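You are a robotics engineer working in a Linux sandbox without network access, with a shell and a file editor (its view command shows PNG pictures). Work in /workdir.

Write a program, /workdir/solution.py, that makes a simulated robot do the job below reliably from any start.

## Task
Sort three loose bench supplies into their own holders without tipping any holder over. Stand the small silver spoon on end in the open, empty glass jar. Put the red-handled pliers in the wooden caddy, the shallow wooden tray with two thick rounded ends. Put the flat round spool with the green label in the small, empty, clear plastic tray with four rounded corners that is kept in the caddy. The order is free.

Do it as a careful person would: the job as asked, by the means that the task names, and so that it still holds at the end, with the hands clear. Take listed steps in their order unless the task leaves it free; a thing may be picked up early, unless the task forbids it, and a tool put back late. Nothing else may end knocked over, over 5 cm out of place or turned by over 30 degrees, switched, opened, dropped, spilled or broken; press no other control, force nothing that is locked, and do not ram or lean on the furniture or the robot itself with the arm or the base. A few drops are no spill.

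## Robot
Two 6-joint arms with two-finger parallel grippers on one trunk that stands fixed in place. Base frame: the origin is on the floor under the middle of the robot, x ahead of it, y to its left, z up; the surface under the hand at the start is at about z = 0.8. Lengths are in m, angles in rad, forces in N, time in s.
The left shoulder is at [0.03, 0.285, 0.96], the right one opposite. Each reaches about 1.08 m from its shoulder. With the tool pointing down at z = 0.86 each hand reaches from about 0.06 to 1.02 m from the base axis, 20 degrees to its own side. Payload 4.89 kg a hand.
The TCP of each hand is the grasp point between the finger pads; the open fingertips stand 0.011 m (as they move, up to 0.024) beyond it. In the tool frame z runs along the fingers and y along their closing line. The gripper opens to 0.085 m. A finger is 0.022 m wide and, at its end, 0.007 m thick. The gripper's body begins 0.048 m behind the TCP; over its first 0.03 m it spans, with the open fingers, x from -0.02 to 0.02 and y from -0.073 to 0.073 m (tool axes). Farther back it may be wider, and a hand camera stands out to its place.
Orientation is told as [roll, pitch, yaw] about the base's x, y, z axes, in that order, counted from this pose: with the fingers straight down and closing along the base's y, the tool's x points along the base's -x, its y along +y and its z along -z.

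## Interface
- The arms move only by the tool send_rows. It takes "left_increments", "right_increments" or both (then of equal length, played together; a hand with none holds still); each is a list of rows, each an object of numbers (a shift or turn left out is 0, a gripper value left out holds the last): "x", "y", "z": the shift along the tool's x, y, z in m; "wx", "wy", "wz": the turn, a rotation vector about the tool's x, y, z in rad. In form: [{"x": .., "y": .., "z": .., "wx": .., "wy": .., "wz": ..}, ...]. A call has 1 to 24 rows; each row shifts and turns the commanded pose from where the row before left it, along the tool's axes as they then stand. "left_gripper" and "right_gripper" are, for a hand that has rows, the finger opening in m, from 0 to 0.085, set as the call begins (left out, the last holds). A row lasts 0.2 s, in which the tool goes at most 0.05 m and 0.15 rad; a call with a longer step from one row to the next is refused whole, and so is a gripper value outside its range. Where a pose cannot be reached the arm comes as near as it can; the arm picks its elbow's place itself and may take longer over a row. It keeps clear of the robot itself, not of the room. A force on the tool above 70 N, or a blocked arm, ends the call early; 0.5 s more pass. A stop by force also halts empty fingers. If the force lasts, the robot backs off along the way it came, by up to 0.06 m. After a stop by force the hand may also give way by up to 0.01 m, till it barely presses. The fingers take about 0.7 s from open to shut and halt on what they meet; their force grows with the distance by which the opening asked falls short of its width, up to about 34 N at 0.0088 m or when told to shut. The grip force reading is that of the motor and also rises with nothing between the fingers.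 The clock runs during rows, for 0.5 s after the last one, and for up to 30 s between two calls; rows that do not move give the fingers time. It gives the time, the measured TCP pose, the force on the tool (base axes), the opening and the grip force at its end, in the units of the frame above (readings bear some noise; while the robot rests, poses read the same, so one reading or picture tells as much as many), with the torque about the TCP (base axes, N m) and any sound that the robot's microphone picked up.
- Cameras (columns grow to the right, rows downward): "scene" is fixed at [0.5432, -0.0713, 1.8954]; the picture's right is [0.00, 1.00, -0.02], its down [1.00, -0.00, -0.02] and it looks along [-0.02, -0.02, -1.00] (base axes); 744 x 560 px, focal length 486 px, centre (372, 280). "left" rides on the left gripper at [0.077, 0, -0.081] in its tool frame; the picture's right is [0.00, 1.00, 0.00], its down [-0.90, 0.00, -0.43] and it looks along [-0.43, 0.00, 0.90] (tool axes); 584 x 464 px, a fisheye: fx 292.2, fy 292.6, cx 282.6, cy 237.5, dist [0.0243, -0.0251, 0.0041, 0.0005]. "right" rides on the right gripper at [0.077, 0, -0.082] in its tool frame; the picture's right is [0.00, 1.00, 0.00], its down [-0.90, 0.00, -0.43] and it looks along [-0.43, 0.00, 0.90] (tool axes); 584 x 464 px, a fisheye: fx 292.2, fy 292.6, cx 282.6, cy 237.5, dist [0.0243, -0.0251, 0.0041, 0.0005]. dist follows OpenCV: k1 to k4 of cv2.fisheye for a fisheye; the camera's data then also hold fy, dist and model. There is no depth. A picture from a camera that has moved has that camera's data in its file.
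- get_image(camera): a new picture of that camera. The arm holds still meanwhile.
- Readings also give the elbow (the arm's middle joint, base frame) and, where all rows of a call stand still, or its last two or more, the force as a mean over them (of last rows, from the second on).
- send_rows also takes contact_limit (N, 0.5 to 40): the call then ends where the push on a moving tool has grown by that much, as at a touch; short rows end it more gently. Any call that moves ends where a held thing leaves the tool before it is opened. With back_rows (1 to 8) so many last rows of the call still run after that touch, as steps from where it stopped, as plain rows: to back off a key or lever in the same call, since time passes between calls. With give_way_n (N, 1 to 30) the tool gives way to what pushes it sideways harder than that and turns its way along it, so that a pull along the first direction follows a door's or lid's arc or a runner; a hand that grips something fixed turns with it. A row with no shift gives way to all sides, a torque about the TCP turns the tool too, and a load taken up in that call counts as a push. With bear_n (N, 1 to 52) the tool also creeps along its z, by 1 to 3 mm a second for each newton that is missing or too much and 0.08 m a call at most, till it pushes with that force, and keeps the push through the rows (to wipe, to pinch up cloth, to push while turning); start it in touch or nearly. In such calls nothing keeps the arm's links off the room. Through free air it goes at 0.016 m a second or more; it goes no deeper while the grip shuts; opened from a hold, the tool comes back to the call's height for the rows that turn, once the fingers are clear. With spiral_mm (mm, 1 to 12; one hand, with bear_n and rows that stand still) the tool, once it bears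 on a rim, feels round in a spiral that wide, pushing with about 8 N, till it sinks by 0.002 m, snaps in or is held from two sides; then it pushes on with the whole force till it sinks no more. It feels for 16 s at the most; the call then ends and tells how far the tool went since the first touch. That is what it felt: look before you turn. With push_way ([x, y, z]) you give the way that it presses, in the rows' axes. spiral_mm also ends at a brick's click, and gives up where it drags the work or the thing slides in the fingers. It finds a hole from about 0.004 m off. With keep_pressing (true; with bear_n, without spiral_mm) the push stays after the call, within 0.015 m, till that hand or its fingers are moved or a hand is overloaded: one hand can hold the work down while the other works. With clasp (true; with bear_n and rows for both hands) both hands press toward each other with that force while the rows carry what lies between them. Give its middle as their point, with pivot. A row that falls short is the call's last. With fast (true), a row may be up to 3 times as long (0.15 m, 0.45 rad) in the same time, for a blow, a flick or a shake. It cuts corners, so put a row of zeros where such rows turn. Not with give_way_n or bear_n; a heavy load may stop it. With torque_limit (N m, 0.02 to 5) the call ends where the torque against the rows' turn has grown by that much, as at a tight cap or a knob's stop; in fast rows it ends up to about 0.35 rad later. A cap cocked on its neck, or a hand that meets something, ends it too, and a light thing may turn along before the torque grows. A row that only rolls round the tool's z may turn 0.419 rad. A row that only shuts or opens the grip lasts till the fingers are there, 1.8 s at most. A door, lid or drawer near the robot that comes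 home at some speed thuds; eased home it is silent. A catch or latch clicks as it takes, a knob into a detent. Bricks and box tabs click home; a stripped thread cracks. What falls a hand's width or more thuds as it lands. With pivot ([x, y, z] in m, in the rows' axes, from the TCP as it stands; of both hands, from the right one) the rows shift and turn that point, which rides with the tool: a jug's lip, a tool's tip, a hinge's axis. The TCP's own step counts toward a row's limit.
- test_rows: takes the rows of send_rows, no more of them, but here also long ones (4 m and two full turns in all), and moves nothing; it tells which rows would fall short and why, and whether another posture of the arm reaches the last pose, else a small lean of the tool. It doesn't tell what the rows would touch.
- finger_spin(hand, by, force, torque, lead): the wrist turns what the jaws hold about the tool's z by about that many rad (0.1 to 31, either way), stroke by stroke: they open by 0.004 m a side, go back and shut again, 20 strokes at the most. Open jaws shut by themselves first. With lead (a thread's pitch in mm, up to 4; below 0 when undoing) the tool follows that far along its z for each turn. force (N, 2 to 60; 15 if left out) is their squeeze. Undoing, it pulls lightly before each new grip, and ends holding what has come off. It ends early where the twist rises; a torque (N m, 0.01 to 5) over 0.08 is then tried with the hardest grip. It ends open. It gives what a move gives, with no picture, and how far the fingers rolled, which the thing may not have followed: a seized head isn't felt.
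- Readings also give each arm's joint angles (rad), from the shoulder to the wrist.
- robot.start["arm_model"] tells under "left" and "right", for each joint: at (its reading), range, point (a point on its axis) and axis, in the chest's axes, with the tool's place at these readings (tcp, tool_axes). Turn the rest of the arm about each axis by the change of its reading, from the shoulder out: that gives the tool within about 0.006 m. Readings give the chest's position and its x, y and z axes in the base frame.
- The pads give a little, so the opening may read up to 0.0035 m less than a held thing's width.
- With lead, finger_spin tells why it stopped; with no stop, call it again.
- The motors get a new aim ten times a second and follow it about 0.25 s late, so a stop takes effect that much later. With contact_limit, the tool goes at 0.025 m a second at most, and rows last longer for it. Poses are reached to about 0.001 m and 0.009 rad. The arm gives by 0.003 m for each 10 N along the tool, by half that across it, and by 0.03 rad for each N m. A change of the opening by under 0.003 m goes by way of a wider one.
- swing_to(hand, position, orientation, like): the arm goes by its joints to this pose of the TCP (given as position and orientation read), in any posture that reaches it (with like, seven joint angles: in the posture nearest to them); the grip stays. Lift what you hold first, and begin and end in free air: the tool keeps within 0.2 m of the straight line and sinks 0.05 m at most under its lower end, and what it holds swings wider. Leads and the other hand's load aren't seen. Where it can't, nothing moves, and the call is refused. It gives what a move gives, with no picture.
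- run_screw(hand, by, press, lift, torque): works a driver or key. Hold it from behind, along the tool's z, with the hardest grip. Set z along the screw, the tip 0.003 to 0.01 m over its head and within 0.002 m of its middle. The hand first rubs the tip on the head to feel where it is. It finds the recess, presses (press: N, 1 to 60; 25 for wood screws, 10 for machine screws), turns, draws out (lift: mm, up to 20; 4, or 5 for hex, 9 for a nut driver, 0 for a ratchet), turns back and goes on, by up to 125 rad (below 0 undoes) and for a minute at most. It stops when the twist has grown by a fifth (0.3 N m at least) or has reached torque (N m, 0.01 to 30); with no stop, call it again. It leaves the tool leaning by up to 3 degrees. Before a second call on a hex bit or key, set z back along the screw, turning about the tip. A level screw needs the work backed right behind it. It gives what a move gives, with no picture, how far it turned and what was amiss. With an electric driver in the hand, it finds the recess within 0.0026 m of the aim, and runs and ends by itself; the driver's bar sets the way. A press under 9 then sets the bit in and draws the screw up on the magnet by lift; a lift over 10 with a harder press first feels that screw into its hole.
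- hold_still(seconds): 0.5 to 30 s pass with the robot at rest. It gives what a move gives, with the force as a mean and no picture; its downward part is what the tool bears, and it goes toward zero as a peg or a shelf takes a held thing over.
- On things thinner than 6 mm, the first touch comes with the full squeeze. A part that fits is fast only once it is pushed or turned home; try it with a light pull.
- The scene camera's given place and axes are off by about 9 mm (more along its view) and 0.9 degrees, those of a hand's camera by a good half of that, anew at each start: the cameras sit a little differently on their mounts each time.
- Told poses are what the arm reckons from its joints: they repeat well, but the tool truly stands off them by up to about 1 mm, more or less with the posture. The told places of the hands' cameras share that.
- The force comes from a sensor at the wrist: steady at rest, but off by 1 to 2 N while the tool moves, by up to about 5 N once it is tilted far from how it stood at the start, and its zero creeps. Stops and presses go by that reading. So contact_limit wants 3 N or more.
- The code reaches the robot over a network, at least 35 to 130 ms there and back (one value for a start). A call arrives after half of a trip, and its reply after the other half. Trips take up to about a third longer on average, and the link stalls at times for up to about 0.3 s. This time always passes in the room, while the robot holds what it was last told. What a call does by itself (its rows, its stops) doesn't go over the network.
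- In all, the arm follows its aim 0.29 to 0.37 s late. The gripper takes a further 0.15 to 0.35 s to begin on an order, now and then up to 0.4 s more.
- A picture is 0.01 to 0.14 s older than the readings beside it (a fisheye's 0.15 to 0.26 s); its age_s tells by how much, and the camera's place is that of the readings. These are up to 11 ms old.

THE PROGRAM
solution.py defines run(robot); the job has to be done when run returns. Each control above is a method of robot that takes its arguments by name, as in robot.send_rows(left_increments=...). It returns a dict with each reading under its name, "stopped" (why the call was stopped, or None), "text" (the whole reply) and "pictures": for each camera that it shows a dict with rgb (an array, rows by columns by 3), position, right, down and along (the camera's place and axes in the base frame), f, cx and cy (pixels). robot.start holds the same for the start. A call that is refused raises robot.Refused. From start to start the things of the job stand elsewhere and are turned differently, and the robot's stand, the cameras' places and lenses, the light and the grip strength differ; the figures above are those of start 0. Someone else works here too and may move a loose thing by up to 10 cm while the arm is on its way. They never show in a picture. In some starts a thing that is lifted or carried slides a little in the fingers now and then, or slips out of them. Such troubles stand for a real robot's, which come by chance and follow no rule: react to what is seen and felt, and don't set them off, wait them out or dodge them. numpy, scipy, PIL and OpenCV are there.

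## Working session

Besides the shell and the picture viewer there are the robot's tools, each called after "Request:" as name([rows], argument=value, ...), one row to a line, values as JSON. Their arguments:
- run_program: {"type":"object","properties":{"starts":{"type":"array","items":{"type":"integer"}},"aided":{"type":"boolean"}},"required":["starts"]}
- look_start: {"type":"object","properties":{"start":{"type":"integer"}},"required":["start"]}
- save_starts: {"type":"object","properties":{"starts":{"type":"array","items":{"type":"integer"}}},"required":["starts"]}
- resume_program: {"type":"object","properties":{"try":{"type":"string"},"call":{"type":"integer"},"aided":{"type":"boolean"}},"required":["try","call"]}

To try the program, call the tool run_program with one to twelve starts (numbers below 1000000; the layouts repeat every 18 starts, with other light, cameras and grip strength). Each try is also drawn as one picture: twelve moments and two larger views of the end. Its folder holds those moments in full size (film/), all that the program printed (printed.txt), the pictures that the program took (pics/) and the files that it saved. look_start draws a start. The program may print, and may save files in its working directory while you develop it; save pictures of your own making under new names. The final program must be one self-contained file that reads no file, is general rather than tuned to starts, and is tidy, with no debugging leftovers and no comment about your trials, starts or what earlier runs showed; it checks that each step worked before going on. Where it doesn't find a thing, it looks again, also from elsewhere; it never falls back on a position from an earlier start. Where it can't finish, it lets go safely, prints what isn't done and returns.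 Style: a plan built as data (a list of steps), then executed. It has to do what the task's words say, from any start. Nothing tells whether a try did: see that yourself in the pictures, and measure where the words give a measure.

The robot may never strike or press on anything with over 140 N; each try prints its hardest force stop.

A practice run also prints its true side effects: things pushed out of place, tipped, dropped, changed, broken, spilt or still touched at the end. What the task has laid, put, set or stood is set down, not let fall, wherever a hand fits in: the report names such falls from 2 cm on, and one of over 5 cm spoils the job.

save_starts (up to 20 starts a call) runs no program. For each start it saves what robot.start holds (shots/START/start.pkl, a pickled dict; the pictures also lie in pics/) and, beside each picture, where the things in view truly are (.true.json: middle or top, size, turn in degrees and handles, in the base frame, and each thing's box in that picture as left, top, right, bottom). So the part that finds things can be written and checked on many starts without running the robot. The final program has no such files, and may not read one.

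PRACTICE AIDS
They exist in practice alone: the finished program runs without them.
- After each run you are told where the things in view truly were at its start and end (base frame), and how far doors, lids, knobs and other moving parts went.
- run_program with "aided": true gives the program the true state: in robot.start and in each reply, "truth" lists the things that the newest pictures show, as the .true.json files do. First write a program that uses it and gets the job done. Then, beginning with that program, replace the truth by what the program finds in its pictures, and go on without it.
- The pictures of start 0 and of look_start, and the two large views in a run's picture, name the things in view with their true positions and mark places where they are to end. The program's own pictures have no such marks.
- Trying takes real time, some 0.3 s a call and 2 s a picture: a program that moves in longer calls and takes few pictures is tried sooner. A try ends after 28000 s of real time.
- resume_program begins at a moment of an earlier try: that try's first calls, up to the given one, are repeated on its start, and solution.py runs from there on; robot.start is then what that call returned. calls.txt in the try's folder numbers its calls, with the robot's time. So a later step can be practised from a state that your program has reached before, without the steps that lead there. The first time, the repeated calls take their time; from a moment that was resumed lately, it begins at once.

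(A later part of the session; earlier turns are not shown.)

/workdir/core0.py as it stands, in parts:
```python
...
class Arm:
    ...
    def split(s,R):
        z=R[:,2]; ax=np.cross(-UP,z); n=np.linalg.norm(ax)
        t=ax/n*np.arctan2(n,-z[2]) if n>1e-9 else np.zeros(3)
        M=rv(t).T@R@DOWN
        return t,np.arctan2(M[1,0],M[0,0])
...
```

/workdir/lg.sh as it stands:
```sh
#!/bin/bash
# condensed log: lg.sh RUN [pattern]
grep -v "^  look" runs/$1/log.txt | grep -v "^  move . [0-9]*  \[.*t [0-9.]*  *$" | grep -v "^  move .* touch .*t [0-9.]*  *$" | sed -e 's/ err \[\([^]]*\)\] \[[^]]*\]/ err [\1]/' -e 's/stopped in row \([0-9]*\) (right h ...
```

```bash
cd /workdir && ./lg.sh 019_start79 | sed -n "/== fetch .'spoon/,\$p" | grep -v "propped \[\]" | cut -c1-140 | head -84
```

```text
== fetch ['spoon', 'jar']
 grasp options 579 direct 8.8 any 0.7
 grasp spoon 0.7 [-21.8 0 27.1] [180 -19 -0.] 0.024 True
 find spoon 1 [(0.62, '[445.2 -171.6 800.] [0 0 162.2]')] [0.62, 0.58, 0.36, 0.31, 0.3, 0.3, 0.21, 0.12] moved 1.1
 bottom 0.57 [0.2 -1 0.] [0 0 0.6]
 move r 2 touch [0.467 -0.1779 0.8264] err [0.2 -0.7 1.3] w 0.0245 F [-0.2, 0.3, 0.3] t 278.9 TOUCH
 grip 0 -> 0.0077 35.4 F [-0.2, 0.9, 0.9] t 280.4 
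 rise -0.0005
 taken [0.2 0.3 0.] [0 0 0.3]
 TRUE spoon (0.459, -0.176, 0.852) 162.0 0 (0.845, 0.859) in tool [15 -1 26.]
 held spoon 0.51 0.52 change [0.7 0.1 -0.7] [0.1 0.3 0.1]
== carry ['spoon', 'jar']
 place [574.5 -113.7 879.2] [0 77 -100.]
 move r 19 [0.5013 -0.1753 0.9543] err [-120.5 -41.1 0.6] w 0.0 F [0.2, 0.6, -0.2] t 288.6 LEFT row 7
 grip 0.02 -> 0.0199 0.1 F [-0.2, 0.8, -0.2] t 289.9 
!! the spoon slipped out of the fingers
== fetch ['spoon', 'jar']
 TRUE spoon (0.531, -0.196, 0.807) 162.0 5 (0.799, 0.815) in tool [-13 -47 136.]
 propped [(0.22, '[530.3 -156.7 797.8] [8.4 7.1 -141.3]')]
 find spoon 2 [(0.52, '[532.7 -195.2 800.] [0 0 162.1]')] [0.52, 0.25, 0.19, 0.19, 0.13, 0.09, 0.03] moved 64.0
 grasp options 18 direct inf any 19.2
 grasp spoon 12.3 [12.2 0.3 27.2] [180 -26 -176.] 0.024 False
 find spoon 1 [(0.47, '[534.3 -196.1 800.] [0 0 162.6]')] [0.47, 0.43, 0.31, 0.24, 0.21, 0.16, -0.08, -0.08] moved 2.1
 bottom 0.19 [-6.5 0.7 0.] [0 0 1.2]
 move r 5 touch [0.5242 -0.1921 0.8438] err [2.7 1.5 18.6] w 0.024 F [0.1, 1.0, -1.5] t 318.7 stopped in row 3 (right hand): the arm was blo
 grip 0 -> 0.0 29.0 F [0.4, 0.7, -1.4] t 320.0 
 rise 0.0165
 grip 0.024 -> 0.024 0.1 F [0.2, 1.1, -1.3] t 321.5 
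!! the fingers did not shut well on the spoon
== fetch ['spoon', 'jar']
 propped [(0.31, '[540.5 -174.4 807.4] [-7.5 5.7 -173.4]')]
 find spoon 2 [(0.54, '[533.5 -195.6 800.] [0 0 162.1]')] [0.54, 0.27, 0.25, 0.18, 0.16, -0.1] moved 1.7
 grasp options 16 direct inf any 23.2
 grasp spoon 12.3 [12.2 0.3 27.2] [180 -26 -176.] 0.024 False
 find spoon 1 [(0.47, '[533 -195.9 800.] [0 0 162.7]')] [0.47, 0.43, 0.29, 0.28, 0.26, 0.24, 0.24, -0.08] moved 1.2
 bottom 0.2 [-6.8 0.7 0.] [0 0 1.4]
 move r 4 touch [0.524 -0.192 0.8438] err [2.8 1.8 18.5] w 0.024 F [0.4, 1.0, -1.8] t 355.1 stopped in row 4 (right hand): the arm was block
 grip 0 -> 0.0 28.8 F [0.3, 0.7, -1.6] t 356.6 
 rise 0.0167
 grip 0.024 -> 0.024 0.0 F [0.4, 1.0, -1.6] t 357.9 
!! the fingers did not shut well on the spoon
== fetch ['spoon', 'jar']
 find spoon 2 [(0.54, '[533.6 -195.4 800.] [0 0 162.5]')] [0.54, 0.25, 0.23, 0.11] moved 2.1
 grasp options 13 direct inf any 27.2
 grasp spoon 12.3 [12.2 0.3 27.2] [180 -26 -176.] 0.024 False
 find spoon 1 [(0.47, '[533.2 -195.9 800.] [0 0 162.7]')] [0.47, 0.41, 0.31, 0.27, 0.27, 0.26, 0.22, -0.08] moved 0.8
 bottom 0.23 [-8.9 0.4 0.] [0 0 1.6]
 move r 4 touch [0.5219 -0.1923 0.8411] err [0.5 1.3 15.9] w 0.024 F [0.5, 1.1, -1.6] t 391.3 stopped in row 4 (right hand): the arm was blo
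 grip 0 -> 0.0 29.3 F [0.2, 0.8, -1.9] t 392.6 
 rise 0.0139
 grip 0.024 -> 0.024 0.0 F [0.1, 0.8, -1.8] t 394.1 
!! the fingers did not shut well on the spoon
== fetch ['spoon', 'jar']
 propped [(0.3, '[540.6 -174.7 808.5] [-9.2 3 -174.8]')]
 find spoon 2 [(0.54, '[532.9 -195.2 800.] [0 0 162.4]')] [0.54, 0.26, 0.25, 0.21, -0.08, -0.09] moved 1.9
 grasp options 18 direct inf any 31.2
 grasp spoon 12.3 [12.2 0.3 27.2] [180 -26 -176.] 0.024 False
 find spoon 1 [(0.45, '[533.3 -195.6 800.] [0 0 163.]')] [0.45, 0.41, 0.31, 0.22, -0.08, -0.08, -0.08, -0.08] moved 1.1
 bottom 0.22 [-9.2 1.5 0.] [0 0 1.2]
 move r 5 touch [0.5242 -0.1914 0.8428] err [3.3 3 17.6] w 0.024 F [0.3, 1.0, -1.7] t 429.8 stopped in row 5 (right hand): the arm was block
 grip 0 -> 0.0 29.1 F [0.4, 1.1, -1.7] t 431.1 
 rise 0.0157
 grip 0.024 -> 0.024 0.1 F [0.1, 0.9, -1.5] t 432.4 
!! the fingers did not shut well on the spoon
== fetch ['spoon', 'jar']
 find spoon 2 [(0.53, '[533 -195.3 800.] [0 0 162.3]')] [0.53, 0.25, 0.21, 0.16, -0.08] moved 3.0
 grasp options 18 direct inf any 35.2
 grasp spoon 12.3 [12.2 0.3 27.2] [180 -26 -176.] 0.024 False
 find spoon 1 [(0.46, '[534.1 -195.9 800.] [0 0 162.8]')] [0.46, 0.42, 0.3, 0.24, 0.2, 0.18, -0.08, -0.08] moved 1.5
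 bottom 0.21 [-7.6 0.8 0.] [0 0 1.3]
 move r 4 touch [0.5236 -0.1924 0.8309] err [2.2 1.3 5.7] w 0.024 F [0.2, 1.2, -1.5] t 466.1 stopped in row 4 (right hand): the arm was bloc
 grip 0 -> 0.006 34.8 F [0.6, 1.3, 1.7] t 467.6 
 rise 0.0046
 TRUE spoon (0.531, -0.195, 0.807) 165.0 4 (0.799, 0.815) in tool [-5 1 25.]
 taken [0.6 -2.3 0.] [0 0 1.6]
 TRUE spoon (0.51, -0.191, 0.849) 166.0 4 (0.84, 0.857) in tool [-4 1 25.]
 held spoon 0.07 0.08 change [1.6 0.1 0.5] [-0.1 1.1 0.1]
 aside [728.9 -155.2 800.] [0 0 -152.1]
 TRUE spoon (0.734, -0.153, 0.846) -150.0 3 (0.835, 0.857) in tool [2 1 29.]
 held spoon 0.18 0.25 change [-1 -0.6 0.6] [0.1 0.8 0.8]
 move r 5 touch [0.7211 -0.1603 0.8325] err [0.6 0.2 4.2] w 0.0055 F [-0.5, 1.0, -1.0] t 493.6 TOUCH
 grip 0.0205 -> 0.0209 0.1 F [-0.2, 0.8, -1.7] t 494.9 
 grasp options 554 direct 8.8 any 0.7
 grasp spoon 0.7 [-21.8 0 27.1] [180 -19 -0.] 0.024 True
```

View /workdir/runs/019_start79/film.png

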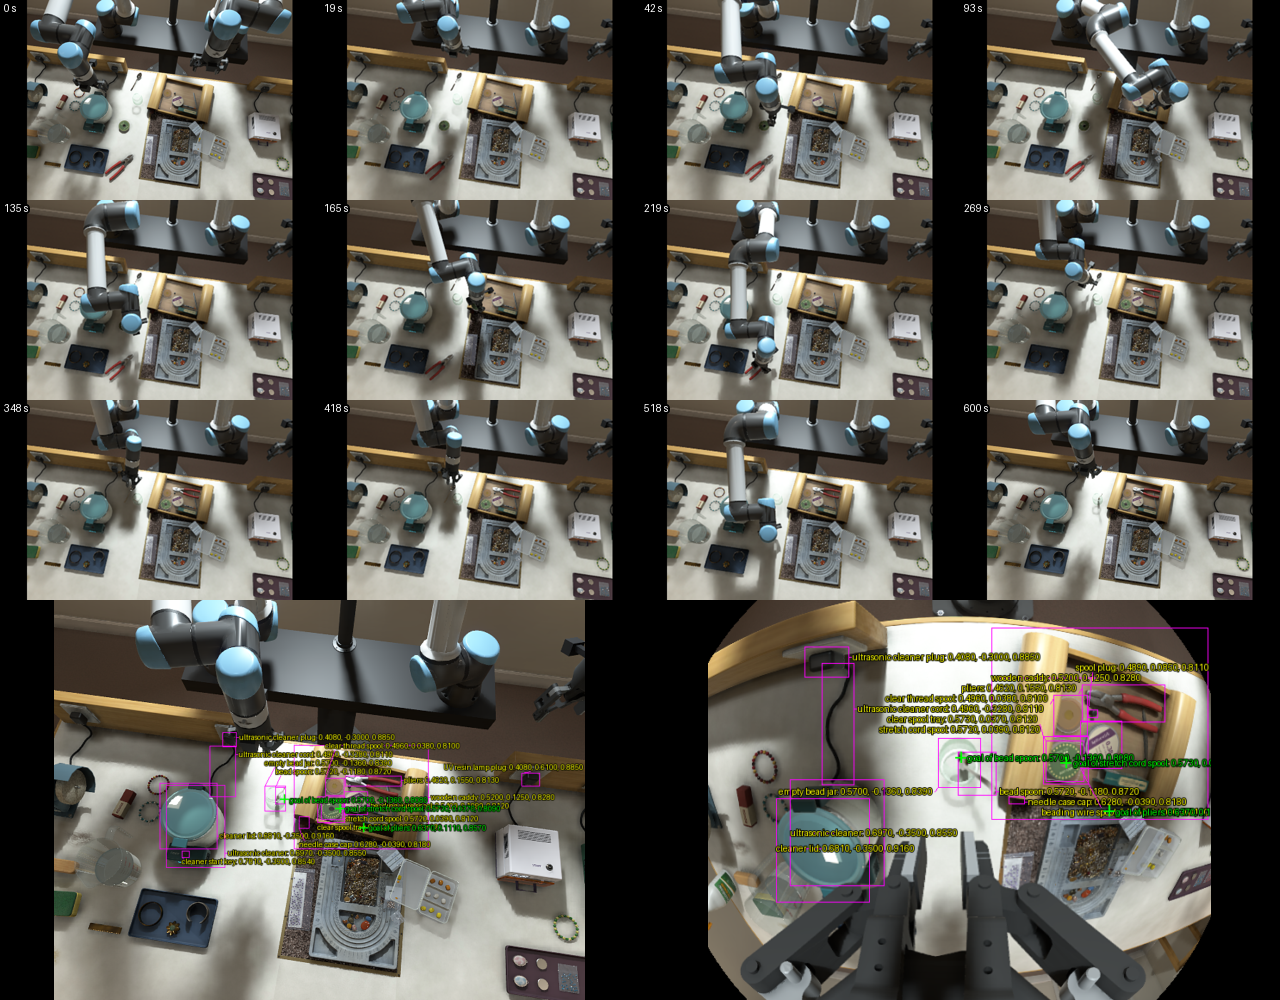

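```bash
cd /workdir && grep -n "bottom 0.19" -B7 -A3 runs/019_start79/log.txt | cut -c1-260; ls runs/018_start79/pics | grep right.png | sed -n '28,52p' | tr '\n' ' '; cat > /tmp/m79.py <<'E'
import glob,os,cv2,json,numpy as np
fs=sorted(glob.glob('/workdir/runs/018_start79/pics/*_right.png'),key=lambda f:int(os.path.basename(f).split('_')[0]))
sel=fs[31:47]; ims=[]
for f in sel:
    im=cv2.resize(cv2.imread(f)[:, 40:530],None,fx=0.75,fy=0.75,interpolation=cv2.INTER_AREA); d=json.load(open(f[:-3]+'json'))
    cv2.putText(im,os.path.basename(f)[:3],(4,18),0,0.6,(0,255,255),2); ims.append(im)
cv2.imwrite('/workdir/pics/m79.png',np.vstack([np.hstack(ims[i:i+4]) for i in range(0,16,4)]))
E
python /tmp/m79.py
```

```text
224-  move r 23  [ 0.4913 -0.1844  0.8899] err [ 0.  -0.  -0.3] [ 0.004 -0.001 -0.001] w 0.024 F [0.5, 0.8, -1.3] t 307.6  
225-  look 50
226- find spoon 1 [(0.47, '[ 534.3 -196.1  800. ] [  0.    0.  162.6]')] [0.47, 0.43, 0.31, 0.24, 0.21, 0.16, -0.08, -0.08] moved 2.1
227-  move r 2  [ 0.5002 -0.1875  0.8725] err [-0.3 -0.4  0.4] [ 0.004 -0.001 -0.005] w 0.024 F [0.0, 1.1, -1.3] t 311.4  
228-  move r 9 touch [ 0.5189 -0.1918  0.8329] err [-0.3 -0.1  0.3] [-0.005  0.006  0.004] w 0.024 F [0.4, 1.0, -1.2] t 313.9  
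229-  move r 5 touch [ 0.5234 -0.1916  0.8315] err [1.6 0.7 4.3] [-0.002 -0.01   0.005] w 0.024 F [0.1, 0.9, -1.8] t 315.6  
230-  look 51
231: bottom 0.19 [-6.5  0.7  0. ] [0.  0.  1.2]
232-  move r 5 touch [ 0.5242 -0.1921  0.8438] err [ 2.7  1.5 18.6] [-0.002 -0.014  0.004] w 0.024 F [0.1, 1.0, -1.5] t 318.7 stopped in row 3 (right hand): the arm was blocked (forearm on something outside); the commanded pose is now t 
233-  grip 0 -> 0.0 29.0 F [0.4, 0.7, -1.4] t 320.0  
234- rise 0.0165
104_right.png 108_right.png 113_right.png 116_right.png 120_right.png 125_right.png 130_right.png 133_right.png 141_right.png 145_right.png 149_right.png 154_right.png 162_right.png 165_right.png 169_right.png 174_right.png 182_right.png 185_right.png 189_right.png 194_right.png 202_right.png 205_right.png 217_right.png 220_right.png 224_right.png 
```

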